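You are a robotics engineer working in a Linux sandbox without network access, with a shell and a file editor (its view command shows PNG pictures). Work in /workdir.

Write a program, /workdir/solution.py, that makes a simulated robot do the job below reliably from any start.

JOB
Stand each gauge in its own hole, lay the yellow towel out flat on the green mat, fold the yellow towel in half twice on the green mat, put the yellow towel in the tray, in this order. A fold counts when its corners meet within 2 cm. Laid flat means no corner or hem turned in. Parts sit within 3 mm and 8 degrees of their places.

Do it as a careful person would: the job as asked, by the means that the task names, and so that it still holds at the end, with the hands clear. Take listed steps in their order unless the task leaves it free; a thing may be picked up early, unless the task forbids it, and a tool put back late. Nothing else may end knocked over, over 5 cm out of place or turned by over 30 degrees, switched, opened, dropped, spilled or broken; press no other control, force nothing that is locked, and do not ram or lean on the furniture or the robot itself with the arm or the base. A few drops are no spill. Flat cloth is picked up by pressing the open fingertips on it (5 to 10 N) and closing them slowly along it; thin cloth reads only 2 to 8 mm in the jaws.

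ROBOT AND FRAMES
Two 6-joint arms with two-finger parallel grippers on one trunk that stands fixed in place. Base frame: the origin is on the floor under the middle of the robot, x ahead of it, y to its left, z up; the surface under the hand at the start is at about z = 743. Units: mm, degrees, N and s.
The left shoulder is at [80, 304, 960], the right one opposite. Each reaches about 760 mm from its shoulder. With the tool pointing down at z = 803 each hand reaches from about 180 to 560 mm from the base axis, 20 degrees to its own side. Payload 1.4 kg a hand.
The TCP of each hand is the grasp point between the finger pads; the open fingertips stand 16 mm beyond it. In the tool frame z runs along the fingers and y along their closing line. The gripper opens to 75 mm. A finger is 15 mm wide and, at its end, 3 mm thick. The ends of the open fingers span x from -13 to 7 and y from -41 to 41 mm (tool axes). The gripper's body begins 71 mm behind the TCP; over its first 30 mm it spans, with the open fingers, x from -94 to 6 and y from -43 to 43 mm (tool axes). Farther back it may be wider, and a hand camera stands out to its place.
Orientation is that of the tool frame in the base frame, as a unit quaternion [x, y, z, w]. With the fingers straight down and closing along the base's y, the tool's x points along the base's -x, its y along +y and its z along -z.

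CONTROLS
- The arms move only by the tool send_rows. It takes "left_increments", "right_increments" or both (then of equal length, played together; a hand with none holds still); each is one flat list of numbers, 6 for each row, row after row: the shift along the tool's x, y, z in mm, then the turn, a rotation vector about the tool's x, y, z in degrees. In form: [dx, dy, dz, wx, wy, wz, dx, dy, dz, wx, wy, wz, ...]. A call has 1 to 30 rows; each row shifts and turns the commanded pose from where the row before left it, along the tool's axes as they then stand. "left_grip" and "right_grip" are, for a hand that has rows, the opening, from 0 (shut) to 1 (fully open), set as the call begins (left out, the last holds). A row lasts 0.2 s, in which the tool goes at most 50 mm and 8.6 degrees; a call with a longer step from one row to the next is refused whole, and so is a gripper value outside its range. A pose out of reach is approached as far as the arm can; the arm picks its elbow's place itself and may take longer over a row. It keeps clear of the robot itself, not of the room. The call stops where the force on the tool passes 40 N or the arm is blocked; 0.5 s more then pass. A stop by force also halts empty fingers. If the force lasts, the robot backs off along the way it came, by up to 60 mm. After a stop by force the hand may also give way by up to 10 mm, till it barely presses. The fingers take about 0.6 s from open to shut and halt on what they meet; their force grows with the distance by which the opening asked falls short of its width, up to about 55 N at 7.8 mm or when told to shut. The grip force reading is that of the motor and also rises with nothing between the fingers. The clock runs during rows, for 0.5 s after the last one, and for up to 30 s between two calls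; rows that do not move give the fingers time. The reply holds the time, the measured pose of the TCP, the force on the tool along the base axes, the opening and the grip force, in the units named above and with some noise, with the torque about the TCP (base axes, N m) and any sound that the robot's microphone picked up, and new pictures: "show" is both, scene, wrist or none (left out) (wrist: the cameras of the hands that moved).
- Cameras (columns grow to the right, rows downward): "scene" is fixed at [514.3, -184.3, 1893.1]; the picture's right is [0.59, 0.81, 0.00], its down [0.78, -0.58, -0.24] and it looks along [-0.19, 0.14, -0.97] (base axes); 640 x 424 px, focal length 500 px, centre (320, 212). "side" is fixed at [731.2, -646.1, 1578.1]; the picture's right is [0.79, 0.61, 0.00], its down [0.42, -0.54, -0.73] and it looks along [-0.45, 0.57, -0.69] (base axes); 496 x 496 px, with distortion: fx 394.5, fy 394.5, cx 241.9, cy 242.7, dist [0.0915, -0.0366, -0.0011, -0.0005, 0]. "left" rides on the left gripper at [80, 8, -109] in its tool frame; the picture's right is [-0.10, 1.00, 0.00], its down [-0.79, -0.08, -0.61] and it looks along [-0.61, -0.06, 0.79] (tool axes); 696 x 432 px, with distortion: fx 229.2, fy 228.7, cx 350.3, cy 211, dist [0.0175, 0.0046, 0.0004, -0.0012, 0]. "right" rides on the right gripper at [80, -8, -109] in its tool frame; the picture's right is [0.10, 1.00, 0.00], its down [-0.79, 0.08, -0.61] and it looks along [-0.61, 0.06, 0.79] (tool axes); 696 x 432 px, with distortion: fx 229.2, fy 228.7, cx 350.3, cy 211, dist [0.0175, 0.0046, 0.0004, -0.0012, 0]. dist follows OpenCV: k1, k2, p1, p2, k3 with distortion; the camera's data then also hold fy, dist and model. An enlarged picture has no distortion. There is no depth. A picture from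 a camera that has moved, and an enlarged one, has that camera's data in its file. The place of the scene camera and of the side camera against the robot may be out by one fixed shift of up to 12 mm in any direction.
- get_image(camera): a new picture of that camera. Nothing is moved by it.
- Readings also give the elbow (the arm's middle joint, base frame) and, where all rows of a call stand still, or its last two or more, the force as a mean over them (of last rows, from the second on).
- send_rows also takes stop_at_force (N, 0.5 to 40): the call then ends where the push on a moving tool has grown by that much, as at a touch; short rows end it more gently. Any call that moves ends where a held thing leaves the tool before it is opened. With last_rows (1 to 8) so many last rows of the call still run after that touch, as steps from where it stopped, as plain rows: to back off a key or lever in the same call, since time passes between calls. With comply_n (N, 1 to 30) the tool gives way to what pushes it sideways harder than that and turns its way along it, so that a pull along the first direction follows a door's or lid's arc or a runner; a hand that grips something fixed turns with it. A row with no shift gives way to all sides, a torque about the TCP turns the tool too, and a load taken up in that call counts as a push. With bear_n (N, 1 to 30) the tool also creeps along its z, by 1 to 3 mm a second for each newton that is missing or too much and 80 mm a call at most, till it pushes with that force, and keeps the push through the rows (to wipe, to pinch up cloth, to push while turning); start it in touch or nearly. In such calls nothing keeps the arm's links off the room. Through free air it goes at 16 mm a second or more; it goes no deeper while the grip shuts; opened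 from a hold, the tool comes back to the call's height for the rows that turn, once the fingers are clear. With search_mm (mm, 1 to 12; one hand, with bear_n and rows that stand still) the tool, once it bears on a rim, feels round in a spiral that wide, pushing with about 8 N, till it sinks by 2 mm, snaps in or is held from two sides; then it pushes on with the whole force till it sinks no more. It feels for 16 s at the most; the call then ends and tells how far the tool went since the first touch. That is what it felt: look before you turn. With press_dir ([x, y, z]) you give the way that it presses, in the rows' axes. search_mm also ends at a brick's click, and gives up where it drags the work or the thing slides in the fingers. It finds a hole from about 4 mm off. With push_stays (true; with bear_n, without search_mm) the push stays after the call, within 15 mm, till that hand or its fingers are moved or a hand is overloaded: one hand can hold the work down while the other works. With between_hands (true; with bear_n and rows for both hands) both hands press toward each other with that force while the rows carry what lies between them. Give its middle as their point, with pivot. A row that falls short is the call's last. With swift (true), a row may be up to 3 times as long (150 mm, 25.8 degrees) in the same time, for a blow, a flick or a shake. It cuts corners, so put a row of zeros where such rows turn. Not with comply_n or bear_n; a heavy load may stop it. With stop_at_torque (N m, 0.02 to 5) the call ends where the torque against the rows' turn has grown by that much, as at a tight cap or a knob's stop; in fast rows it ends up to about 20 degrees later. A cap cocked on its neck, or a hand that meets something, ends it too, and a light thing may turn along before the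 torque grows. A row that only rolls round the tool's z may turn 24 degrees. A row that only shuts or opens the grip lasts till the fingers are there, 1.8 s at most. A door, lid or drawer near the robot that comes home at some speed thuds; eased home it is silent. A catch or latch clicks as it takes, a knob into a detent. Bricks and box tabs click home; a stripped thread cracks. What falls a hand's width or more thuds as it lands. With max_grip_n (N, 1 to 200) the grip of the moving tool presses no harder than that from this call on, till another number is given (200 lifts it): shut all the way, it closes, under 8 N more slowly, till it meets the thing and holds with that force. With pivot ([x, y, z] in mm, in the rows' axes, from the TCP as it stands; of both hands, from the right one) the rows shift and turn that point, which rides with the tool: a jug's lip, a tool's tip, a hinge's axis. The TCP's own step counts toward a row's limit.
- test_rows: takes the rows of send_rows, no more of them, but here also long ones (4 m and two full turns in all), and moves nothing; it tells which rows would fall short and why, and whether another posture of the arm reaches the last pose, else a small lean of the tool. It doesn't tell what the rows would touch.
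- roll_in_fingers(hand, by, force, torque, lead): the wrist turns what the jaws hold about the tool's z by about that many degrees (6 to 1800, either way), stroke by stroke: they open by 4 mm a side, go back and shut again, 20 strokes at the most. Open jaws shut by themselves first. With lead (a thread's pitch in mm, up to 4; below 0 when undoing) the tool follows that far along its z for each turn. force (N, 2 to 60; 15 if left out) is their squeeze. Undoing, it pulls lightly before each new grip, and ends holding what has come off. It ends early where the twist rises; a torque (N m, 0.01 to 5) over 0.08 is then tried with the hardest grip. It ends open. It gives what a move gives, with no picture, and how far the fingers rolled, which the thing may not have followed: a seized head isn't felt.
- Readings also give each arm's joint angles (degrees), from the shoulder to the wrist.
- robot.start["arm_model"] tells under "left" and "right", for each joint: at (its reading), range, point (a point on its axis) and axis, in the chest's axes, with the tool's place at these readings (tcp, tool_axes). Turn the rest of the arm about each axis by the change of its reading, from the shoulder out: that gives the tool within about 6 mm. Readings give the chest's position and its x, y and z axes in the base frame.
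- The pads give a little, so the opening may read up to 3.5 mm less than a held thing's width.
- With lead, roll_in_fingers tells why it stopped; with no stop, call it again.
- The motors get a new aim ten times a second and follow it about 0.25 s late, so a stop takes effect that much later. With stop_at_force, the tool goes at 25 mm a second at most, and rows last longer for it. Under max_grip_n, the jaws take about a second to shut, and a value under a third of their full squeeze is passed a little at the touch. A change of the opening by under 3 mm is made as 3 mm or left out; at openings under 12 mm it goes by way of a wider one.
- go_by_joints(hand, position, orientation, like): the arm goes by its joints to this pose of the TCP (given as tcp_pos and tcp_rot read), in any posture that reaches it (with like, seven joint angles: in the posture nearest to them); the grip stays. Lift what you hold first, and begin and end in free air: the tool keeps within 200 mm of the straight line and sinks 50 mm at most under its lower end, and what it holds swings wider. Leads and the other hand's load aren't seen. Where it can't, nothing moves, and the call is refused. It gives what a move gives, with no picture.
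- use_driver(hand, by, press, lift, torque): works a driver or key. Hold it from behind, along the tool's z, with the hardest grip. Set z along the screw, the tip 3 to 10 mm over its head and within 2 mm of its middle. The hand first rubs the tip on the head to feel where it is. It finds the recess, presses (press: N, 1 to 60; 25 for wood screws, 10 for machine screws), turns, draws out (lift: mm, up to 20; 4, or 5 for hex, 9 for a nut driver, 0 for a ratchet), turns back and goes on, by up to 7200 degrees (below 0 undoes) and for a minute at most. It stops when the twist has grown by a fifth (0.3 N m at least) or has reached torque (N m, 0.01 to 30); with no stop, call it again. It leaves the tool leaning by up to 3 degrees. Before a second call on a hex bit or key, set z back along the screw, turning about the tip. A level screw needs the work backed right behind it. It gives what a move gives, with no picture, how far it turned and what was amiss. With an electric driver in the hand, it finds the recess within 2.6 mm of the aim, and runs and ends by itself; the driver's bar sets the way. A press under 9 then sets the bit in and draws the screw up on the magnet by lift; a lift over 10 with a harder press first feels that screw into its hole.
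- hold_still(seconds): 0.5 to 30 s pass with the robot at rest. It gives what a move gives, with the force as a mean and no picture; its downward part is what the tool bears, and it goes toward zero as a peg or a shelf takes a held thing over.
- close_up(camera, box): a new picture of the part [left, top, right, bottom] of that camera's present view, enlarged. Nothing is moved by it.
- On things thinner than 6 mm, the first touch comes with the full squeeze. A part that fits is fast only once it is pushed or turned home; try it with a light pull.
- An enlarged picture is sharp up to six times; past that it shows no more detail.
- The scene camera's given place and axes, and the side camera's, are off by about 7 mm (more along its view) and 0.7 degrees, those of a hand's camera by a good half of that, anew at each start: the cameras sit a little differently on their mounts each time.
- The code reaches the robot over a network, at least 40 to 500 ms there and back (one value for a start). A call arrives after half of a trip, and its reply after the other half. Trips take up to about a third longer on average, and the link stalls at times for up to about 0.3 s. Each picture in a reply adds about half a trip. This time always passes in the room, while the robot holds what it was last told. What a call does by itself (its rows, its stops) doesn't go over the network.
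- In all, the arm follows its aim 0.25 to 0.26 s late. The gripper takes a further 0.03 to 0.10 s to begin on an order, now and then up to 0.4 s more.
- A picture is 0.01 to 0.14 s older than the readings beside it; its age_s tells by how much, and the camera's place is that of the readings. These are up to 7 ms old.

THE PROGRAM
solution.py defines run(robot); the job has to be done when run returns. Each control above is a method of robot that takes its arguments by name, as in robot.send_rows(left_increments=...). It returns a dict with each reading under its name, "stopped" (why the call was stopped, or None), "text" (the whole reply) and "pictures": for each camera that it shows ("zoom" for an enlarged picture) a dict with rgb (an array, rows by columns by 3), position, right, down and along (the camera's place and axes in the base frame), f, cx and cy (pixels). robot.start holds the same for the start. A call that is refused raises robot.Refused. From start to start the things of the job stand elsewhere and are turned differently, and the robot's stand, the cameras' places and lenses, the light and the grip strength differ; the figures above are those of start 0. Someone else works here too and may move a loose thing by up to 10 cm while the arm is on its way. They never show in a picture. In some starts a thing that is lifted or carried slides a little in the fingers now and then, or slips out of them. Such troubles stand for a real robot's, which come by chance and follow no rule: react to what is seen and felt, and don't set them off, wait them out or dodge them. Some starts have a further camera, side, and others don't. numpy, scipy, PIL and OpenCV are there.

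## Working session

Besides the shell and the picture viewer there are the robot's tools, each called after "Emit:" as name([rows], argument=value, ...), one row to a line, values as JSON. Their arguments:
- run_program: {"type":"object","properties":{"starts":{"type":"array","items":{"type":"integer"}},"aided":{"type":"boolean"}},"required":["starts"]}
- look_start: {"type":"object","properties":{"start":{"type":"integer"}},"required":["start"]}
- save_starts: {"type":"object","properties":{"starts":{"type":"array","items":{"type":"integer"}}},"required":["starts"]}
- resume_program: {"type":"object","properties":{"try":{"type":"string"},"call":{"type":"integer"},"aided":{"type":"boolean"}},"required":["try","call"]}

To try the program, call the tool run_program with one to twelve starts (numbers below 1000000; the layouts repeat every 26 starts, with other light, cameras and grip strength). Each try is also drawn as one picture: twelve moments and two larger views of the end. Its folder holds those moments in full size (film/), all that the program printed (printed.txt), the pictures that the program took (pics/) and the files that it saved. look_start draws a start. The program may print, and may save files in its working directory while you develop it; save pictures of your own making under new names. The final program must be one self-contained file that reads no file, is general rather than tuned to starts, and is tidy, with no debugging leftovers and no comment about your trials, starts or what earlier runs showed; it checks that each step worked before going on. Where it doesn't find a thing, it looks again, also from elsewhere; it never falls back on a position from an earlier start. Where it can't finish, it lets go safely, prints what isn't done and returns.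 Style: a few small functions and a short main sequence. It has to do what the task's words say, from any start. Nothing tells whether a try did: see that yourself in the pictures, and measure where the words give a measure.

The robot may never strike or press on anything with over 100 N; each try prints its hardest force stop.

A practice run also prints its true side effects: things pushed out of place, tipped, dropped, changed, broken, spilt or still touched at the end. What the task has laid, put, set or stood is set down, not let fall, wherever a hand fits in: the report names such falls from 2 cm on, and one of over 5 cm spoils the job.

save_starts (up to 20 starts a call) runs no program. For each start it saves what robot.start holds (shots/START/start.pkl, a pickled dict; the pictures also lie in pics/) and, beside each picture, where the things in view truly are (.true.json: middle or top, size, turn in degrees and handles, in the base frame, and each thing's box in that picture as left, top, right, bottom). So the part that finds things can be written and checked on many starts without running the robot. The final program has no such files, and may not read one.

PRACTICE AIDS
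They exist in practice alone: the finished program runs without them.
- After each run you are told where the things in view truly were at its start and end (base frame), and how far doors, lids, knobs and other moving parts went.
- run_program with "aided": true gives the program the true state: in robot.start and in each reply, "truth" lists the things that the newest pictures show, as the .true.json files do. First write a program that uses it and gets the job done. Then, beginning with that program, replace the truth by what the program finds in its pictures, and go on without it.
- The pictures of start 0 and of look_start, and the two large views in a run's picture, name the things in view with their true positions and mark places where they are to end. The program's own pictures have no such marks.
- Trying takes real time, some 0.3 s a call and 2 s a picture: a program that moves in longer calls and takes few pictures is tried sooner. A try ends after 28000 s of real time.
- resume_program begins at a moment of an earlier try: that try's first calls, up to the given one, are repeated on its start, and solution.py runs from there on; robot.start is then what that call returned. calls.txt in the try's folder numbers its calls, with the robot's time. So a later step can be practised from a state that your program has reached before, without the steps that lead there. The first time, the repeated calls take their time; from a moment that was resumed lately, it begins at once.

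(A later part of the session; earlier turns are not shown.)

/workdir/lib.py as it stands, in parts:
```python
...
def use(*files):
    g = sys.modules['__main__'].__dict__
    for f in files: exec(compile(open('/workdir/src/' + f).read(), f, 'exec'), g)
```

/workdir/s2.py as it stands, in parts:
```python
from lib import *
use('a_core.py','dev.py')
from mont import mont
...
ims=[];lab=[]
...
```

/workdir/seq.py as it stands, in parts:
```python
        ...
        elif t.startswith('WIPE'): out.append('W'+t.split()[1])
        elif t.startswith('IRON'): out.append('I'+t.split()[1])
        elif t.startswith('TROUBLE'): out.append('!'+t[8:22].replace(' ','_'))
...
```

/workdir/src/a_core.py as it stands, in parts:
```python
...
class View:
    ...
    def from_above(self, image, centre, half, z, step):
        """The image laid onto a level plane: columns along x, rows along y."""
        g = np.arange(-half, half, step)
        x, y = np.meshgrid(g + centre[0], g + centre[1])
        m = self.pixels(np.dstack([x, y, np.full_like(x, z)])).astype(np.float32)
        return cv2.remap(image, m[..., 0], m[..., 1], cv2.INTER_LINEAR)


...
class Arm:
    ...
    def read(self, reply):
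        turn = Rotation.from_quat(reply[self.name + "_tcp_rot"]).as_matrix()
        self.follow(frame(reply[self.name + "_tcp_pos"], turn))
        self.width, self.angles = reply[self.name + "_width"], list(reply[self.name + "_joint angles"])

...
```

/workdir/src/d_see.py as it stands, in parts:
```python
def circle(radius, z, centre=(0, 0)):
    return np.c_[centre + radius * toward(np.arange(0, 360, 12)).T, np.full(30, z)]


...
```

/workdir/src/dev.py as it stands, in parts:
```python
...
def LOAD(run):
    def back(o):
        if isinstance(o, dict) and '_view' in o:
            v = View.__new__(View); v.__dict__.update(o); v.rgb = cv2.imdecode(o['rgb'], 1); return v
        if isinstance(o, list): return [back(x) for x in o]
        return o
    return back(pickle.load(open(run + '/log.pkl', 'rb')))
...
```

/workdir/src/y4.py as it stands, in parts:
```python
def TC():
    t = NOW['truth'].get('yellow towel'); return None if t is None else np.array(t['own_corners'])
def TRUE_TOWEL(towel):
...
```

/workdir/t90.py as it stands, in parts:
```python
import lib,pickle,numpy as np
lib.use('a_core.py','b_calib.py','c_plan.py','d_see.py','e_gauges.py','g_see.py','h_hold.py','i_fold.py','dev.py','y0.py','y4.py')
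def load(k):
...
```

```bash
cd /workdir; sed -i "s/elif t.startswith('IRON'): out.append('I'+t.split()\[1\])/elif t.startswith('STRAIGHTEN'): out.append('S'+t.split()[1])/" seq.py; python3 seq.py 125 | cut -c1-800; cat > k6.py <<'E'
import sys,glob,re
for run in sorted(glob.glob('runs/%s_*'%sys.argv[1]),key=lambda r:int(r.split('start')[1])):
    L=open(run+'/out.txt').read().split('STRAIGHTEN')[1:]
    for t in L:
        h=t.split('\n')[0]
        g=re.match(r' (\d) \((.*?)\) (\S+) tilt (\d+) (\S+) c(\d):(\d+) (.*)',h); c=int(g.group(6)); e,z=eval(g.group(8))
        w=re.search(r'width (\S+) (\S+)',t); o=re.search(r'over (\S+) (\S+)\n.*?(\(\[.*)',t); a=re.search(r'wiped (.*)',t)
        A=eval(a.group(1)) if a else None
        print(run.split('start')[1],'k'+g.group(1),'c%d'%c,g.group(2).replace(' ',''),'t'+g.group(4),'d'+g.group(7),'%d/z%d'%(e[c],z[c]),'w',w and w.group(1),w and w.group(2)[:3],'over',o and o.group(1),o and eval(o.group(3))[0][c],'->',A and '%d/z%d'%(A[0][c],A[1][c]))
E
python3 k6.py 125
```

```text
start1 P P P (3:7/13/z0) P !stopped_in_row (1:11/10/z0 3:11/13/z0) P !stopped_in_row () P P (1:10/12/z0 3:9/22/z0) T (0:11/20/z10 2:6/15/z12 3:17/47/z0) S0 S1 S2 S3 (3:3/25/z3) *DONE FLAT@515* O P
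start2 P P (0:13/16/z0 1:12/12/z0 3:9/15/z0) P !stopped_in_row (0:13/16/z0 1:12/12/z0 3:8/15/z0) P P (0:1/13/z0 1:23/24/z0 2:17/19/z0) T (0:10/17/z11 1:12/18/z16 2:8/14/z12 3:-1/0/z13) S0 S1 S2 (1:3/6/z13 2:8/15/z12) *DONE FLAT@355* *DONE fold 1@409* *DONE fold 2@446* *DONE tray@479*
start3 P P (1:9/37/z8 2:23/22/z0 3:15/14/z5) P (1:10/11/z5 2:6/13/z19 3:21/22/z6) P P (1:15/16/z7 2:25/41/z0 3:10/9/z0) P P P P P (1:25/49/z0 3:12/14/z0) T (0:23/31/z18 2:10/13/z12) S0 S2 () *DONE FLAT@653* *DONE fold 1@713* *DONE fold 2@754* *DONE tray@794*
start4 P P P O O !stopped_in_row P P (0:6/9/z17 1:15/15/z0 3:17/18/z3) P P (1:15/17/z0 3:22/24/z0) T (0:10/20/z11 2:32/32/z18 3:12/15/z12) S0 S2 S3 (2:22/20/z11) S2 (2:18/15/z9) S2 (2:16/14/z8) T (0:-1/5/z10 3:21/22/z8)
start5 P !stopped_in_row O P !the_fingers_mi P P (0:25/49/z0 1:23/23/z8 3:11/12/z3) P (0:17/30/z0 1:13/13/z9 2:5/5/z10 3:12/12/z0) P P O P (1:17/17/z10 3:15/16/z0) P P (1:15/18/z0 3:15/16/z8) T (0:12/19/z11 2:25/24/z7 3:6/10/z17) S0 S2 S3 (2:17/18/z0)
start6 P (0:30/31/z0 2:16/17/z0 3:10/16/z0) P P (1:15/20/z0 2:21/32/z0 3:14/12/z0) P (0:10/11/z17 1:14/28/z0 3:18/17/z0) T !the_fingers_mi (1:25/39/z0 2:14/13/z0 3:14/11/z0) T (0:21/40/z8 2:9/18/z17 3:6/7/z15) S0 S2 S3 (0:13/26/z11 3:4/6/z13) S0 (3:5/6/z13) *DONE FLAT@456* *DONE fold 1@517* *DONE fold 2@558* *DONE tray@597*
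start7 P P P !an_arm_was_hel (0:42/58/z0 1:14/17/z0 2:6/12/z14) P !an_arm_was_hel (0:22/22/z0 1:36/52/z0 2:3/9/z11) P (0:13/13/z12 2:3/9/z13 3:3/9/z15) T P !the_fingers_mi P !the_fingers_mi P !an_arm_was_hel (1:17/19/z8) T (0:21/21/z11 3:0/4/z11) S0 (3:0/4/z11) *DONE FLAT@522* *DONE fold 1@578* *DONE fold 2@617* *DONE tray@654*
start8 P P (0:0/4/z10 3:12/12/z0) T (0:12/20/z10 2:18/20/z12 3:13/13/z17) S0 S1 S2 S3 () *DONE FLAT@277* *DONE fold 1@331* *DONE fold 2@368* *DONE tray@401*
start9 P P !stopped_in_row (0:13/19/z7 1:26/34/z9 2:17/18/z13) P !the_fingers_mi (0:18/21/z10 1:22/30/z6 2:10/11/z13) P (0:5/4/z11 2:44/50/z10 3:12/19/z0) P (0:7/7/z13 2:30/36/z10 3:18/26/z9) P (0:5/5/z12 2:29/36/z10 3:7/12/z18) T (2:44/77/z0 3:21/22/z8) P P (1:12/13/z0 2:27/29/z4 3:12/16/z9) T (0:17/27/z16 2:19/23/z9) S0 S2 (2:14/17/z8) S1 S2 (2:14/16/z4)
start10 P P (1:44/47/z0 2:4/2/z13 3:11/16/z0) P (0:16/34/z0 1:37/41/z0 3:9/18/z0) P (0:10/28/z0 1:20/26/z0 2:7/6/z19 3:17/26/z0) P (1:29/34/z0 3:22/34/z0) T (0:12/28/z13 2:25/40/z15 3:18/20/z11) S0 S2 S3 (0:3/10/z11 2:15/14/z16) S2 S3 (0:3/9/z11 2:12/12/z16) T (0:12/23/z0 1:24/25/z0) S0 S1 S2 (0:17/23/z0 1:17/19/z0) S0 S1 (0:16/19/z0 1:13/16/z0)
start11 O O O P P P (0:6/12/z15 1:26/29/z0 3:23/36/z0) P P (0:3/7/z10 1:16/22/z0 3:19/32/z0) T (0:28/37/z12 1:2/19/z0 2:15/25/z17 3:14/14/z13) P P (0:11/20/z11 2:25/39/z20) T !stopped_in_row (0:11/19/z11 2:28/36/z21) T (0:17/28/z2 1:17/32/z0 3:22/21/z0)
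start12 P P (0:4/4/z12) *DONE FLAT@133* O !stopped_in_row O P !the_fingers_mi P P (1:17/19/z0) T (0:19/32/z16) S0 S2 () *DONE FLAT@502* *DONE fold 1@557* *DONE fold 2@594* *DONE tray@628*
1 k0 c1 2,135,6 t3 d6 24/z10 w 1.3 1.0 over 1.3 143 -> 9/z6
1 k1 c0 2,100,13 t20 d4 3/z0 w 0.0 6.3 over 0.0 3 -> 3/z0
1 k2 c3 2,135,13 t20 d10 4/z12 w 1.7 4.2 over 1.5 117 -> 2/z3
1 k3 c2 2,100,6 t3 d14 36/z0 w 2.4 2.2 over 2.4 135 -> 27/z3
2 k0 c1 4,100,6 t3 d5 21/z11 w 1.2 4.3 over 1.2 115 -> 9/z5
2 k1 c0 4,100,13 t10 d11 6/z16 w 1.9 1.0 over 1.9 113 -> 0/z12
2 k2 c3 3,100,6 t30 d14 13/z12 w 0.0 2.4 over 0.0 9 -> 9/z12
3 k0 c3 2,100,13 t3 d7 29/z18 w 1.8 0.6 over 1.8 121 -> 6/z0
3 k2 c1 3,135,6 t30 d1 7/z12 w 1.3 8.3 over 1.3 139 -> 0/z4
4 k0 c3 3,135,13 t3 d7 26/z11 w 1.5 3.8 over 1.5 146 -> 12/z3
4 k2 c1 3,135,6 t15 d6 16/z18 w 2.7 3.8 over 2.7 150 -> 10/z11
4 k3 c0 3,100,6 t3 d6 7/z11 w 1.5 4.7 over 1.5 110 -> 0/z7
4 k2 c1 4,100,13 t15 d7 12/z11 w 2.3 7.4 over 2.3 120 -> 11/z9
4 k2 c1 4,100,13 t15 d6 11/z9 w 2.7 1.8 over 2.7 117 -> 9/z8
5 k0 c3 4,135,13 t3 d8 23/z11 w 0.4 2.2 over 0.4 149 -> 11/z3
5 k2 c1 3,100,6 t25 d15 16/z7 w 2.0 8.8 over 2.0 114 -> 10/z0
5 k3 c0 3,135,13 t3 d7 8/z14 w 1.8 2.7 over 1.8 142 -> 0/z8
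6 k0 c3 4,135,6 t3 d15 33/z8 w 2.0 3.6 over 2.0 157 -> 18/z11
6 k2 c1 3,135,6 t25 d5 17/z17 w 1.8 7.0 over 1.8 144 -> 2/z8
6 k3 c0 2,135,6 t3 d11 0/z14 w 1.8 2.1 over 1.8 143 -> 1/z13
6 k0 c3 4,100,6 t3 d9 20/z11 w 1.5 2.9 over 1.5 116 -> 3/z8
7 k0 c1 3,100,6 t3 d5 18/z11 w 2.0 3.3 over 2.0 118 -> 1/z0
8 k0 c1 3,135,13 t3 d5 27/z10 w 1.2 3.8 over 1.2 149 -> 13/z4
8 k1 c0 3,100,6 t20 d5 1/z0 w 0.0 6.8 over 0.0 1 -> 1/z0
8 k2 c3 2,135,6 t15 d13 4/z12 w 1.6 3.0 over 1.6 132 -> 1/z6
8 k3 c2 2,100,13 t3 d14 2/z0 w 0.0 3.0 over 0.0 2 -> 2/z0
9 k0 c1 3,100,13 t3 d12 28/z16 w 1.7 3.5 over 1.7 117 -> 7/z9
9 k2 c3 4,100,6 t25 d5 15/z9 w 1.7 6.9 over 1.7 119 -> 14/z8
9 k1 c0 2,100,13 t15 d5 2/z2 w 0.0 0.3 over 0.0 1 -> 1/z2
9 k2 c3 2,135,6 t25 d2 13/z8 w 1.7 3.6 over 1.7 144 -> 12/z4
10 k0 c1 4,135,13 t3 d14 39/z13 w 1.9 3.8 over 1.9 153 -> 19/z11
10 k2 c3 2,100,13 t30 d14 21/z15 w 1.9 2.8 over 1.8 117 -> 6/z16
10 k3 c2 4,100,13 t3 d12 10/z7 w 1.4 4.0 over 1.4 125 -> 2/z3
10 k2 c3 4,135,6 t30 d8 10/z16 w 1.7 6.0 over 1.7 143 -> 6/z16
10 k3 c2 4,135,6 t3 d8 1/z5 w 0.6 3.2 over 0.6 0 -> 0/z3
10 k0 c0 3,100,6 t3 d25 23/z0 w 0.0 2.6 over 0.0 8 -> 23/z0
10 k1 c1 3,100,6 t10 d14 4/z0 w 0.0 4.0 over 0.0 3 -> 3/z0
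10 k2 c2 3,135,6 t35 d4 1/z0 w 0.0 7.4 over 0.0 1 -> 1/z0
10 k0 c0 3,100,13 t3 d29 25/z0 w 0.0 2.5 over 0.0 21 -> 21/z0
10 k1 c1 4,135,13 t10 d12 3/z0 w 0.0 6.8 over 0.0 3 -> 3/z0
12 k0 c1 4,100,13 t3 d10 29/z16 w 1.9 5.1 over 1.9 118 -> 3/z6
12 k2 c3 2,100,6 t30 d1 4/z9 w 1.3 10. over 1.3 97 -> 1/z4
```

```bash
cd /workdir; for s in 1 2 3 6 7 8 12; do echo "== $s"; awk '/DONE FLAT/{f=1} /PAIR|ONE \[/{if($0!~/DONE/)f=0} f' runs/125_start$s/out.txt | grep "FLAT\|on mat\|FOLDED\|truly\|clamped\| laid\| in max\|TROUBLE\|END" | sed 's/  */ /g; s/, /,/g' | cut -c1-170; done
```

```text
== 1
[247 515s] DONE FLAT
[259 546s] on mat {'10': (3,[2,-1,-2]),'32': (5,[4,2,3])} [2.7,2.7]
[267 570s] FOLDED (138.0,396.0) [-72.9 1.5 -17.9 -25.9] 16
[267 570s] truly max 379 [[-1,0,2],[1,0,4],[-27,-359,-3],[2,-378,23]] [400 24] 
== 2
[171 355s] DONE FLAT
[184 386s] on mat {'10': (16,[2,4,-16]),'32': (21,[-10,-12,15])} [2.5,2.5]
[192 409s] FOLDED (138.0,396.0) [-1. 2.2 -8.5 -8.9] 16
[192 409s] truly max 383 [[4,5,0],[-4,-5,14],[2,-376,28],[0,-368,47]] [398 -23] 
[201 425s] clamped max 381 [[4,5,0],[-4,-5,14],[-2,-373,30],[4,-362,39]] [398 -23] 2.6
[205 436s] laid max 25 [[2,1,0],[-2,-1,11],[0,-2,11],[-7,-11,20]] [412 -57] 2.6
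[210 446s] FOLDED (138.0,198.0) [2.6 3.4 0.6 1.7] 13
[210 446s] truly max 19 [[1,1,0],[-1,-1,10],[0,-3,10],[-4,-10,14]] [411 -57] 
[219 460s] clamped max 19 [[1,1,0],[-1,-1,10],[0,-3,10],[-4,-10,14]] [410 -54] 13.3
[222 471s] in max 23 [[2,1,1],[-2,-1,13],[-1,-5,12],[-3,-16,15]] [ 464 -394] 13.3
[229 479s] END [ -45.5 -101.6] [ 97.2 100.2]
[229 479s] FOLDED (138.0,198.0) [ 1.8 3.4 3.1 -0.5] 0
[229 479s] truly max 23 [[2,2,1],[-2,-2,13],[-1,-6,12],[-3,-16,15]] [ 464 -394] 
== 3
[272 653s] DONE FLAT
[284 687s] on mat {'10': (7,[0,-1,7]),'32': (2,[0,2,-2])} [2.5,2.5]
[292 713s] FOLDED (138.0,396.0) [-1.6 1.5 -9.2 -5. ] 15
[292 713s] truly max 384 [[-1,0,0],[1,0,6],[1,-377,31],[0,-382,35]] [443 31] 
[300 731s] clamped max 375 [[-1,0,0],[1,0,6],[-5,-373,37],[0,-373,40]] [443 31] 2.9
[304 743s] laid max 16 [[0,0,0],[0,0,6],[-7,0,8],[-13,-4,10]] [455 -16] 2.7
[309 754s] FOLDED (138.0,198.0) [3.8 6.3 2.1 0.6] 15
[309 754s] truly max 13 [[-1,0,0],[1,0,6],[-7,-1,5],[-11,-4,6]] [455 -15] 
[318 773s] clamped max 13 [[-1,0,0],[1,0,6],[-7,0,5],[-11,-4,6]] [453 -7] 4.0
[321 784s] in max 25 [[0,0,7],[0,0,13],[0,-19,5],[-2,-24,6]] [ 507 -334] 4.2
[328 794s] END [ -96.2 -106.7] [50.6 99. ]
[328 794s] FOLDED (138.0,198.0) [1.9 1.8 6.8 4.9] 2
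[328 794s] truly max 25 [[0,0,6],[0,0,12],[-1,-19,5],[-2,-24,6]] [ 508 -334] 
== 6
[192 456s] DONE FLAT
[205 491s] on mat {'10': (10,[1,-2,10]),'32': (2,[0,2,-2])} [2.5,2.5]
[213 517s] FOLDED (138.0,396.0) [ 1. 0.9 -10.1 -1.2] 16
[213 517s] truly max 384 [[-1,1,0],[1,-1,10],[3,-378,29],[3,-381,33]] [401 -20] 
[221 535s] clamped max 380 [[-1,1,0],[1,-1,10],[-7,-377,32],[-2,-376,38]] [401 -20] 2.8
[225 547s] laid max 33 [[-1,1,0],[1,-1,10],[-2,0,18],[-8,-12,30]] [412 -58] 2.8
[230 558s] FOLDED (138.0,198.0) [4.8 2.9 0.9 2.8] 16
[230 558s] truly max 20 [[0,0,0],[0,0,5],[-2,1,5],[-5,-5,19]] [412 -57] 
[239 576s] clamped max 20 [[0,0,0],[0,0,5],[-2,2,5],[-5,-4,19]] [412 -57] 11.2
[242 588s] in max 25 [[-1,0,1],[1,0,5],[-1,0,7],[-5,-13,22]] [ 482 -395] 9.8
[249 597s] END [ -79.3 -104.6] [ 66.4 101. ]
[249 597s] FOLDED (138.0,198.0) [3.9 1.7 2.7 1.2] -2
[249 597s] truly max 24 [[0,0,1],[0,0,5],[-1,0,7],[-4,-12,22]] [ 482 -395] 
== 7
[248 522s] DONE FLAT
[261 554s] on mat {'10': (4,[-3,2,-2]),'32': (6,[1,-1,6])} [2.5,2.7]
[269 578s] FOLDED (138.0,396.0) [ -1.5 1.5 -7.4 -11.3] 15
[269 578s] truly max 377 [[0,0,0],[0,0,7],[0,-372,31],[0,-375,38]] [445 129] 
[277 595s] clamped max 370 [[0,0,0],[0,0,7],[-4,-367,36],[1,-368,41]] [445 129] 2.7
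[281 606s] laid max 34 [[0,0,0],[0,0,6],[-12,-13,30],[-8,-8,33]] [456 91] 2.8
[286 617s] FOLDED (138.0,198.0) [3.4 1.9 2.1 1.3] 14
[286 617s] truly max 11 [[0,0,0],[0,0,2],[-2,-1,4],[-6,-8,6]] [456 91] 
[295 634s] clamped max 10 [[0,0,0],[0,0,2],[-2,-1,4],[-5,-7,6]] [456 91] 12.3
[298 646s] in max 13 [[0,0,1],[0,0,3],[-3,-1,5],[-5,-11,7]] [ 523 -247] 12.2
[305 654s] END [ -98. -104.8] [ 54.3 100.2]
[305 654s] FOLDED (138.0,198.0) [ 1.7 1.9 2.9 -2.1] -3
[305 654s] truly max 13 [[0,0,1],[0,0,3],[-2,-1,5],[-4,-11,7]] [ 523 -246] 
== 8
[143 277s] DONE FLAT
[156 308s] on mat {'10': (2,[0,2,-1]),'32': (8,[2,4,7])} [2.5,2.5]
[164 331s] FOLDED (138.0,396.0) [ 2.9 2.6 -2.8 7.1] 16
[164 331s] truly max 384 [[0,-1,2],[0,1,9],[4,-377,28],[3,-381,30]] [401 29] 
[173 347s] clamped max 378 [[0,-1,2],[0,1,9],[-2,-374,33],[-3,-375,35]] [401 29] 2.5
[177 358s] laid max 12 [[0,-1,1],[0,1,8],[-5,3,11],[-7,0,11]] [414 -15] 2.8
[182 368s] FOLDED (138.0,198.0) [3.9 7. 3.6 2.4] 15
[182 368s] truly max 10 [[0,-1,1],[0,1,8],[-5,3,9],[-6,0,9]] [414 -14] 
[191 383s] clamped max 10 [[0,-1,1],[0,1,8],[-5,3,9],[-6,0,10]] [414 -14] 11.5
[194 393s] in max 9 [[0,0,2],[0,0,9],[-4,3,10],[-3,-5,10]] [ 481 -343] 10.2
[201 401s] END [ -78.9 -112.4] [68.9 86.8]
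[201 401s] FOLDED (138.0,198.0) [ 1.9 6.8 -7.9 -0.3] -2
[201 401s] truly max 9 [[0,0,2],[0,0,9],[-4,3,10],[-3,-5,10]] [ 481 -343] 
== 12
[74 133s] DONE FLAT
[87 164s] on mat {'10': (6,[3,2,5]),'32': (13,[9,-10,3])} [2.4,2.5]
[95 189s] FOLDED (138.0,396.0) [ -1.2 -11.2 -5. -22.8] 15
[95 189s] truly max 385 [[-10,6,4],[10,-6,10],[24,-376,26],[25,-370,28]] [425 -23] 
[240 502s] DONE FLAT
[253 533s] on mat {'10': (2,[0,0,-2]),'32': (5,[1,-1,5])} [2.6,2.5]
[261 557s] FOLDED (138.0,396.0) [ -3.2 1.1 -13.8 -10.2] 15
[261 557s] truly max 383 [[0,1,1],[0,-1,6],[1,-381,29],[1,-380,32]] [446 -17] 
[270 574s] clamped max 378 [[0,1,1],[0,-1,6],[-4,-376,31],[1,-368,37]] [446 -17] 2.6
[274 585s] laid max 25 [[0,0,1],[0,0,6],[-3,-14,3],[-6,-18,17]] [458 -54] 2.8
[279 594s] FOLDED (138.0,198.0) [3.4 2.4 2.4 1.8] 12
[279 594s] truly max 18 [[0,0,1],[0,0,6],[-1,-15,3],[-3,-15,10]] [457 -53] 
[288 609s] clamped max 16 [[0,0,1],[0,0,6],[-1,-14,3],[-3,-13,10]] [457 -53] 11.9
[291 620s] in max 31 [[1,2,24],[-1,-2,28],[-6,-11,8],[3,-27,12]] [ 503 -384] 11.6
[298 628s] END [-106. -96.3] [ 38.2 104.2]
[298 628s] FOLDED (138.0,198.0) [-0.1 0.5 -0.1 1.2] 0
[298 628s] truly max 31 [[1,2,24],[-1,-2,28],[-6,-10,8],[3,-26,12]] [ 503 -384] 
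```

```bash
cd /workdir; cat > k7.py <<'E'
import sys,glob,re
for run in sorted(glob.glob('runs/%s_*'%sys.argv[1]),key=lambda r:int(r.split('start')[1])):
    out=[]
    for l in open(run+'/out.txt'):
        m=re.match(r'\[(\d+) (\d+)s\] *(.*)',l)
        if not m: continue
        t=re.sub(r' +',' ',m.group(3)).replace('[ ','[')
        if t.startswith('TOWEL ') and t[6]!='S': out.append(t.split()[1][1:] if t[6]=='0' else t.split()[1])
        elif t.startswith('sheet'):
            g=re.match(r'sheet \[(\S+) (\S+)\] (\S+) short \[(.*?)\].*off (\S+) (\S+)',t); out[-1]+='(y%s s%d o%s)'%(g.group(3),max(map(int,g.group(4).split())),g.group(5))
        elif t.startswith('PAIR'): out.append('P'+''.join(re.findall(r"c(\d):",t)[:2])+('+' if re.search(r"\] 1 corners",t) else '-')+'d'+','.join(re.findall(r"c\d:(\d+)",t)[:2]))
        elif t.startswith('LAY'): out[-1]+='/%d'%float(t.split()[1])
        elif t.startswith('ONE'): out.append('O')
        elif t.startswith('TURN'): out.append('T'+','.join(re.findall(r"c\d:(\d+)",t)[:2]))
        elif t.startswith('STRAIGHTEN'): out.append('S')
        elif t.startswith('TROUBLE'): out.append('!'+t[8:22].replace(' ','_')[-5:])
        elif t.startswith('DONE FLAT'): out.append('FLAT')
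    print(run.split('_')[1],' '.join(out))
E
python3 k7.py 125
```

```text
start1 .26 P31+d14,40/396 .47 P20-d13,13/458 .61 P10+d13,16/237 1.0(y-89 s7 o-6) P30-d14,12 !n_row .98(y-89 s11 o-9) P12-d14,14 !n_row 1.0(y-90 s8 o-5) P30-d15,12/352 .86 P21+d13,14/356 .99(y0 s10 o-9) T14,8/356 .97(y1 s17 o-13) S S S S .98(y2 s6 o-6) FLAT .47 O .35 P20+d7,103/245 .51
start2 .31 P32+d14,3/195 .88 P01-d11,14/224 .99(y-88 s13 o-15) P12-d15,13 !n_row .99(y-88 s13 o-15) P30-d9,10/353 .89 P21+d13,10/361 .93(y0 s23 o-19) T7,7/360 1.0(y-2 s12 o-10) S S S 1.01(y-1 s8 o-5) FLAT .49 .26 .25
start3 .28 P31-d15,17/422 .46 P32+d15,12/225 .92(y88 s23 o-27) P01-d14,13/230 .96(y84 s21 o-18) P12-d14,12/340 .86 P03+d19,14/365 .93(y-4 s25 o-31) P03+d8,15/358 .88 P03+d20,17/352 .88 P03+d24,35/358 .81 P03+d24,12/330 .81 P12-d15,13/337 .98(y0 s25 o-19) T14,25/344 .99(y-1 s23 o-17) S S 1.0(y-1 s6 o-5) FLAT .5 .26 .26
start4 .31 P32+d15,20/225 .78 P02-d13,27/440 .56 P12+d15,12/341 .45 O .39 O !n_row .36 P02-d63,10/379 .47 P32+d14,4/244 .98(y87 s17 o-11) P12-d10,12/331 .88 P03+d14,13/362 .99(y0 s22 o-15) T15,13/360 .96(y0 s32 o-23) S S S .99(y1 s22 o-16) S 1.0(y1 s18 o-12) S 1.0(y0 s16 o-11) T11,13/359 1.0(y1 s21 o-16)
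start5 .27 P31-d15,68 !n_row .3 O .4 P20-d14,15 !rs_mi .43 P20-d14,15/457 .54 P10+d14,21/241 .9(y89 s25 o-34) P23-d14,14/226 .96(y86 s17 o-18) P20-d12,11/429 .54 P20-d5,10/418 .58 O .34 P10+d17,12/228 .99(y87 s17 o-11) P12-d13,14/350 .84 P03+d14,14/360 .99(y0 s15 o-11) T14,10/357 .96(y0 s25 o-21) S S S .99(y0 s17 o-12)
start6 .31 P32+d14,19/201 .95(y-89 s30 o-28) P12-d13,18/335 .85 P03+d9,12/369 .91(y-3 s21 o-31) P12-d16,12/333 .98(y0 s18 o-14) T14,14 !rs_mi .99(y0 s25 o-18) T10,17/341 1.0(y0 s21 o-14) S S S 1.0(y0 s13 o-11) S 1.01(y0 s7 o-4) FLAT .5 .26 .26
start7 .3 P31+d6,13/438 .53 P20-d15,13/453 .57 P30+d16,13/343 !s_hel .91(y-1 s42 o-41) P30+d10,12/326 !s_hel .92(y-2 s36 o-30) P21-d14,15/349 1.0(y-2 s13 o-12) T9,11/361 .88 P21+d11,13 !rs_mi .88 P21+d10,16 !rs_mi .88 P21+d12,11/352 !s_hel 1.0(y0 s17 o-12) T12,7/355 1.0(y0 s21 o-15) S 1.01(y-1 s4 o-3) FLAT .49 .26 .25
start8 .27 P32+d14,23/223 .54 P30-d12,13/345 1.0(y0 s12 o-9) T13,13/369 .96(y2 s18 o-12) S S S S 1.0(y1 s5 o-4) FLAT .51 .26 .25
start9 .23 P31+d17,12/452 .55 P32-d10,16/215 !n_row .94(y-84 s26 o-25) P03-d11,12 !rs_mi .96(y-85 s22 o-17) P21-d10,12/353 .91(y1 s44 o-38) P21-d10,14/337 .91(y0 s30 o-32) P21-d16,13/334 .94(y-2 s29 o-28) T4,13/356 .92(y0 s44 o-32) P21+d23,12/336 .9 P30-d14,14/352 .96(y0 s27 o-29) T7,8/353 .97(y0 s19 o-16) S S .99(y0 s14 o-9) S S .99(y0 s14 o-11)
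start10 .32 P32+d16,9/200 .86 P01-d14,15/238 .92(y87 s44 o-41) P01-d16,11/226 .91(y86 s37 o-25) P01-d15,8/221 .95(y83 s20 o-16) P30-d16,15/352 .94(y-1 s29 o-25) T14,4/359 .96(y0 s25 o-18) S S S 1.0(y1 s15 o-10) S S 1.0(y1 s12 o-8) T9,12/364 .95(y-1 s24 o-21) S S S .95(y-2 s17 o-20) S S .96(y-3 s16 o-13)
start11 .22 O .33 O .33 O .28 P21+d32,32/222 .38 P20-d32,25/397 .54 P10+d10,7/232 .94(y84 s26 o-19) P30-d11,9/319 .86 P21+d14,9/359 .99(y0 s19 o-17) T13,8/362 .92(y-2 s28 o-25) P30+d11,10/354 .88 P21-d14,6/331 .97(y0 s25 o-18) T11,11 !n_row .99(y0 s28 o-19) T7,7/336 .93(y-2 s22 o-28)
start12 .25 P31+d16,14/451 .45 P30-d10,15/340 .98(y0 s8 o-5) FLAT .48 O !n_row .48 O .36 P30-d86,50 !rs_mi .36 P31+d71,13/373 .66 P30-d12,14/336 .98(y-1 s17 o-13) T13,7/359 .99(y-2 s19 o-15) S S 1.0(y-2 s4 o-4) FLAT .48 .26 .25
```

```bash
cd /workdir; cat s2.py | head -40; cat > s7.py <<'E'
import lib,sys,glob,numpy as np,cv2
lib.use('a_core.py','b_calib.py','c_plan.py','d_see.py','e_gauges.py','g_see.py','h_hold.py','i_fold.py','dev.py','y0.py','y4.py')
run=sys.argv[1]; ims=[]; S=int(sys.argv[3]) if len(sys.argv)>3 else 380
for s,k in eval(sys.argv[2]):
    L=[e for e in LOAD('runs/%s_start%d'%(run,s)) if e[0]=='towel']; v=L[k][2][0]; C=np.array(L[k][3]['yellow towel']['own_corners'])
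    c=(C.min(0)+C.max(0))[:2]/2; h=250
    im=v.from_above(v.rgb,c,h,744,2*h/S)
    im=np.ascontiguousarray(im.transpose(1,0,2)[::-1,::-1,::-1])
    for i,p in enumerate(C):
        q=(int(S-(p[1]-c[1]+h)*S/2/h),int(S-(p[0]-c[0]+h)*S/2/h)); cv2.circle(im,q,2,(255,0,0),-1); cv2.putText(im,'%d z%d'%(i,p[2]-744),(q[0]-20,q[1]-6),0,0.4,(255,255,255))
    cv2.putText(im,'%d:%d'%(s,k),(5,15),0,0.5,(0,0,255),2); ims.append(im)
n=4
while len(ims)%n: ims.append(ims[0]*0)
cv2.imwrite('v/a.png',np.vstack([np.hstack(ims[i:i+n]) for i in range(0,len(ims),n)]))
E
python3 s7.py 125 "[(1,6),(2,4),(3,4),(4,8),(5,9),(6,2),(11,7),(7,6),(9,7),(11,9),(1,9),(12,2)]"
```

```text
from lib import *
use('a_core.py','dev.py')
from mont import mont
import glob
ims=[];lab=[]
sel=eval(sys.argv[1])
for n in sys.argv[2:]:
  for run in sorted(glob.glob('runs/%s_*'%n)):
    A=LOAD(run)
    for tag,k in sel:
        L=[l for l in A if l[0]==tag]; tag,t,th,T=L[min(k,len(L)-1)]
        ims.append([v for v in th if isinstance(v,View)][0].rgb[:,:,::-1]);lab.append('%s %s %s'%(run[5:],tag,th[0] if isinstance(th[0],str) else ''))
cv2.imwrite('v/a.png',mont(ims,len(sel) if 2<len(sel)<5 else 3 if len(sel)>4 else 4,360,lab))
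```

View /workdir/v/a.png

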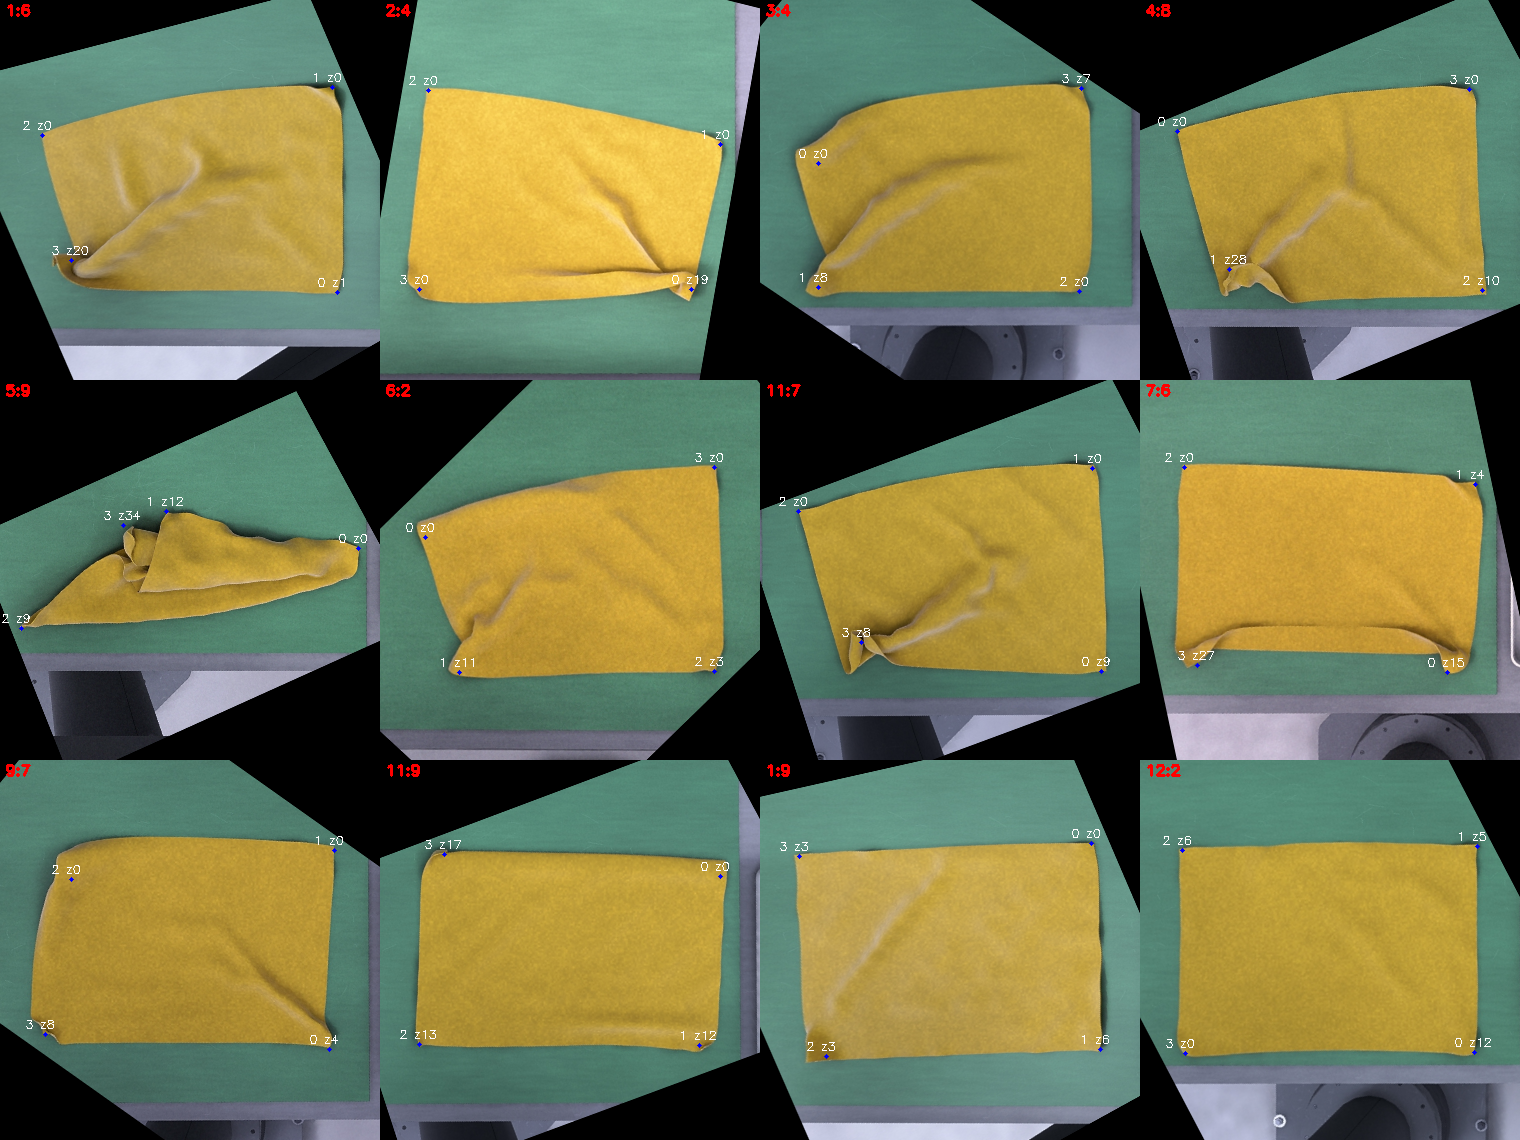

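```bash
cd /workdir; grep -n -A32 "^def slide" $(find . -name h_hold_ctx13.txt | head -1) | cut -c1-170 | head -50; cat > s8.py <<'E'
import lib,sys,glob,numpy as np,cv2
lib.use('a_core.py','b_calib.py','c_plan.py','d_see.py','e_gauges.py','g_see.py','h_hold.py','i_fold.py','dev.py','y0.py','y4.py')
run=sys.argv[1]; ims=[]; S=240
for s,ks,c in eval(sys.argv[2]):
    L=[e for e in LOAD('runs/%s_start%d'%(run,s)) if e[0]=='towel']
    for k in ks:
        v=L[k][2][0]; C=np.array(L[k][3]['yellow towel']['own_corners']); m=C.mean(0)
        p=C[np.argmax((C-m)[:,:2]@np.array([(-1,-1),(1,-1),(1,1),(-1,1)][c]))]; h=60; cc=p[:2]+0.1*(m-p)[:2]
        im=v.from_above(v.rgb,cc,h,744,2*h/S)
        im=np.ascontiguousarray(im.transpose(1,0,2)[::-1,::-1,::-1])
        q=(int(S-(p[1]-cc[1]+h)*S/2/h),int(S-(p[0]-cc[0]+h)*S/2/h)); cv2.circle(im,q,2,(255,0,0),-1)
        cv2.putText(im,'%d:%d z%d'%(s,k,p[2]-744),(5,15),0,0.5,(0,0,255),2); ims.append(im)
n=6
while len(ims)%n: ims.append(ims[0]*0)
cv2.imwrite('v/a.png',np.vstack([np.hstack(ims[i:i+n]) for i in range(0,len(ims),n)]))
E
python3 s8.py 125 "[(4,[-5,-4,-3,-2],2),(5,[-2,-1],2),(9,[-3,-2,-1],2),(10,[-6,-5,-4],2)]"
```

```text
123:def slide(rig, towel, a, b):
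124-    """Presses a fingertip on the cloth at a and slides it to b."""
125-    options = [(worth - dist(a, arm.base[:2]) / 50, arm, T) for arm in rig.arms for turn in (0, 45, -45, 90, -90)
126-               for worth, T in [reach_pose(rig, arm, a, arm.bearing(a) + turn, then=[(b - a, 1, 0)])]]
127-    _, arm, T = max(options, key=first)
128-    rig.swing({other: parked(other) for other in rig.arms if other is not arm}, rest=0)
129-    hover(rig, towel, {arm: T}, 0)
130-    press(rig, {arm: T}, 4.0)
131-    goal, lag = shifted(T, level(tip(arm)[:2] + b - 2 * a, -2)), level(min(dist(a, b), 12) * unit(b - a), 0)
132-    for _ in range(3):
133-        rig.move({arm: [shifted(goal, lag)]}, 60, pressing=True)
134-        left = (apply(goal, TIP) - tip(arm))[:2]
135-        if left @ unit(b - a) < 3:
136-            break
137-        lag = lag + level(left, 0)
138-    OUT(' slide', arm.name, b - a, left)  #D
139-    lift(rig, [arm], 50)
140-
141-
142-# ---------------------------------------------------------------- laying the towel out
143-
144-def room_across(rig, half, gap=25):
145-    """The y nearest to the robot's middle at which cloth of this half width lies on the mat, clear of the block."""
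146-    left = min(rig.mat[1] + MAT_HALF, apply(rig.block, rectangle(BLOCK_HALF, 0))[:, 1].min())
147-    least = rig.mat[1] - MAT_HALF + half
148-    return max(min(max(0, least + 22), left - half - gap), least)
149-
150-
151-def pinch_poses(rig, arm, hem, inward):
152-    """Poses for a pinch at the hem, the outer finger a little lower and beyond it; each with its worth."""
153-    p, options = hem + (OPENING / 2 - BEYOND_HEM) * inward, []
154-    for way, turn, least in product((1, -1), (0, 15, -15, 30, -30), (0, 30)):
155-        worth, T = reach_pose(rig, arm, p, heading(inward) + 90 * way + turn, 3.0 * way, least=least)
```

View /workdir/v/a.png

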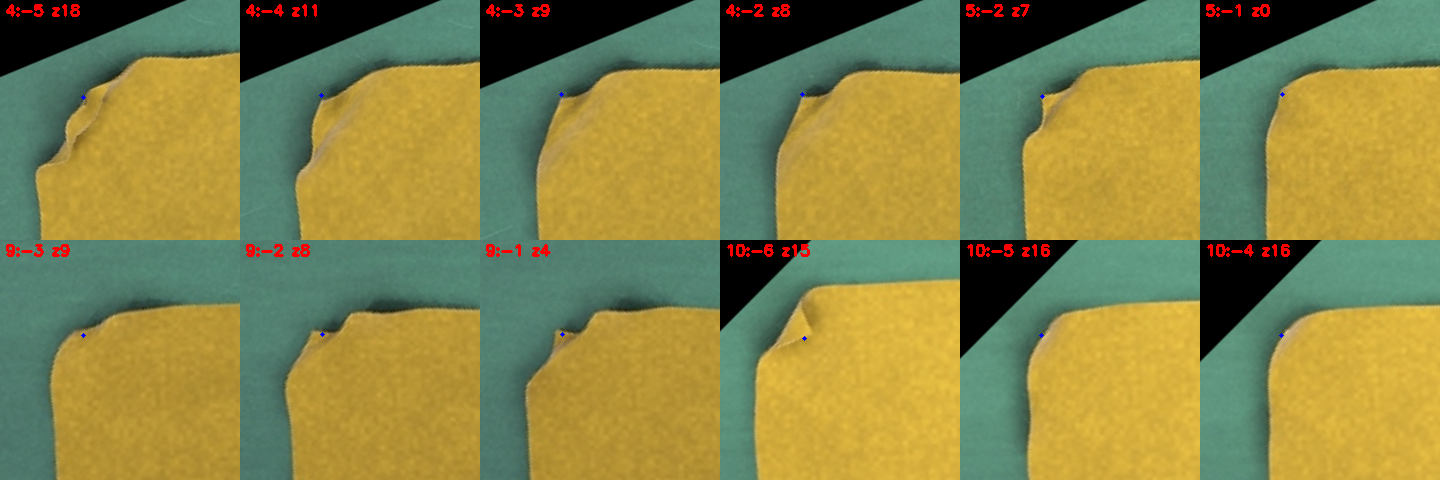

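```bash
cd /workdir; for f in runs/125_start*/out.txt; do grep -B3 "TROUBLE" $f | grep "PAIR\|TURN\|shut\|TROUBLE\|LAY" | sed 's/corners.*//; s/TROUBLE//; s/the commanded.*//; s/\[[0-9]* \([0-9]*s\)\]/\1/' | cut -c1-70 | tr '\n' '|' ; echo; done | sed 's/  */ /g' | cut -c1-900; grep -h " shut" runs/125_start*/out.txt | sed 's/.*\] \[//; s/\]//; s/,//' | tr ' ' '\n' | python3 -c "
import sys,numpy as np
w=np.array([float(x) for x in sys.stdin if x.strip()]); print(np.histogram(w,[0,.5,1,1.5,1.9,2.2,2.6,3,4,6,10,50]))"
```

```text
193s PAIR 5.87 ['c3:14', 'c0:12'] -1 |216s shut [18.5, 2.2] [18.2, 2.2]|218s stopped in row 5 (left hand): the held thing left the tool; |230s PAIR 6.76 ['c1:14', 'c2:14'] -1 |251s shut [2.2, 23.2] [2.2, 22.7]|253s stopped in row 5 (right hand): the held thing left the tool; |

569s TURN ['c3:11', 'c0:11'] ([1, 23, 1, 29], [0, 11, 7, 20])|590s shut [43.7, 44.1] [2.7, 2.3]|592s stopped in row 4 (right hand): the held thing left the tool; |
204s shut [44.5] [1.9]|206s stopped in row 4 (right hand): the held thing left the tool; |280s PAIR 2.67 ['c3:86', 'c0:50'] -1 |299s shut [0.0, 6.0] [0.0, 6.0]|299s the fingers missed the towel|
123s PAIR 5.89 ['c1:15', 'c2:13'] -1 |131s stopped in row 2 (left hand): the arm was blocked (arm near the |

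218s shut [44.5] [1.9]|226s stopped in row 25 (left hand): the arm was blocked; |
33s PAIR 0.49 ['c3:15', 'c1:68'] -1 |59s shut [43.8, 44.0] [2.0, 0.9]|61s stopped in row 4 (right hand): the held thing left the tool; |113s PAIR 3.08 ['c2:14', 'c0:15'] -1 |131s shut [44.0, 43.6] [2.0, 0.0]|131s the fingers missed the towel|
243s TURN ['c0:14', 'c3:14'] ([2, 25, 4, 20], [0, 0, 17, 0])|264s shut [44.2, 44.0] [0.0, 2.5]|264s the fingers missed the towel|
171s shut [43.8, 44.0] [2.0, 2.0]|179s LAY 343.77 249.0 1 2.37|191s an arm was held back|218s shut [44.0, 44.0] [2.0, 2.7]|226s LAY 326.25 249.0 1 0|238s an arm was held back|336s PAIR 6.31 ['c2:11', 'c1:13'] 1 |356s shut [43.8, 43.7] [0.0, 2.7]|356s the fingers missed the towel|365s PAIR 6.62 ['c2:10', 'c1:16'] 1 |384s shut [43.8, 43.7] [0.0, 2.7]|384s the fingers missed the towel|412s shut [44.0, 43.5] [2.0, 2.7]|420s LAY 352.74 249.0 1 6.86|431s an arm was held back|

110s PAIR 6.37 ['c3:10', 'c2:16'] -1 |132s shut [44.2, 44.5] [2.2, 2.5]|139s LAY 215.08 369.0 -1 -6.55|152s stopped in row 8 (right hand): the held thing left the tool; |162s PAIR 6.94 ['c0:11', 'c3:12'] -1 |188s shut [44.2, 44.0] [0.0, 2.8]|188s the fingers missed the towel|
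(array([ 6,  1,  0,  3, 58, 82, 53, 11,  3,  1, 14]), array([ 0. ,  0.5,  1. ,  1.5,  1.9,  2.2,  2.6,  3. ,  4. ,  6. , 10. ,
       50. ]))
```

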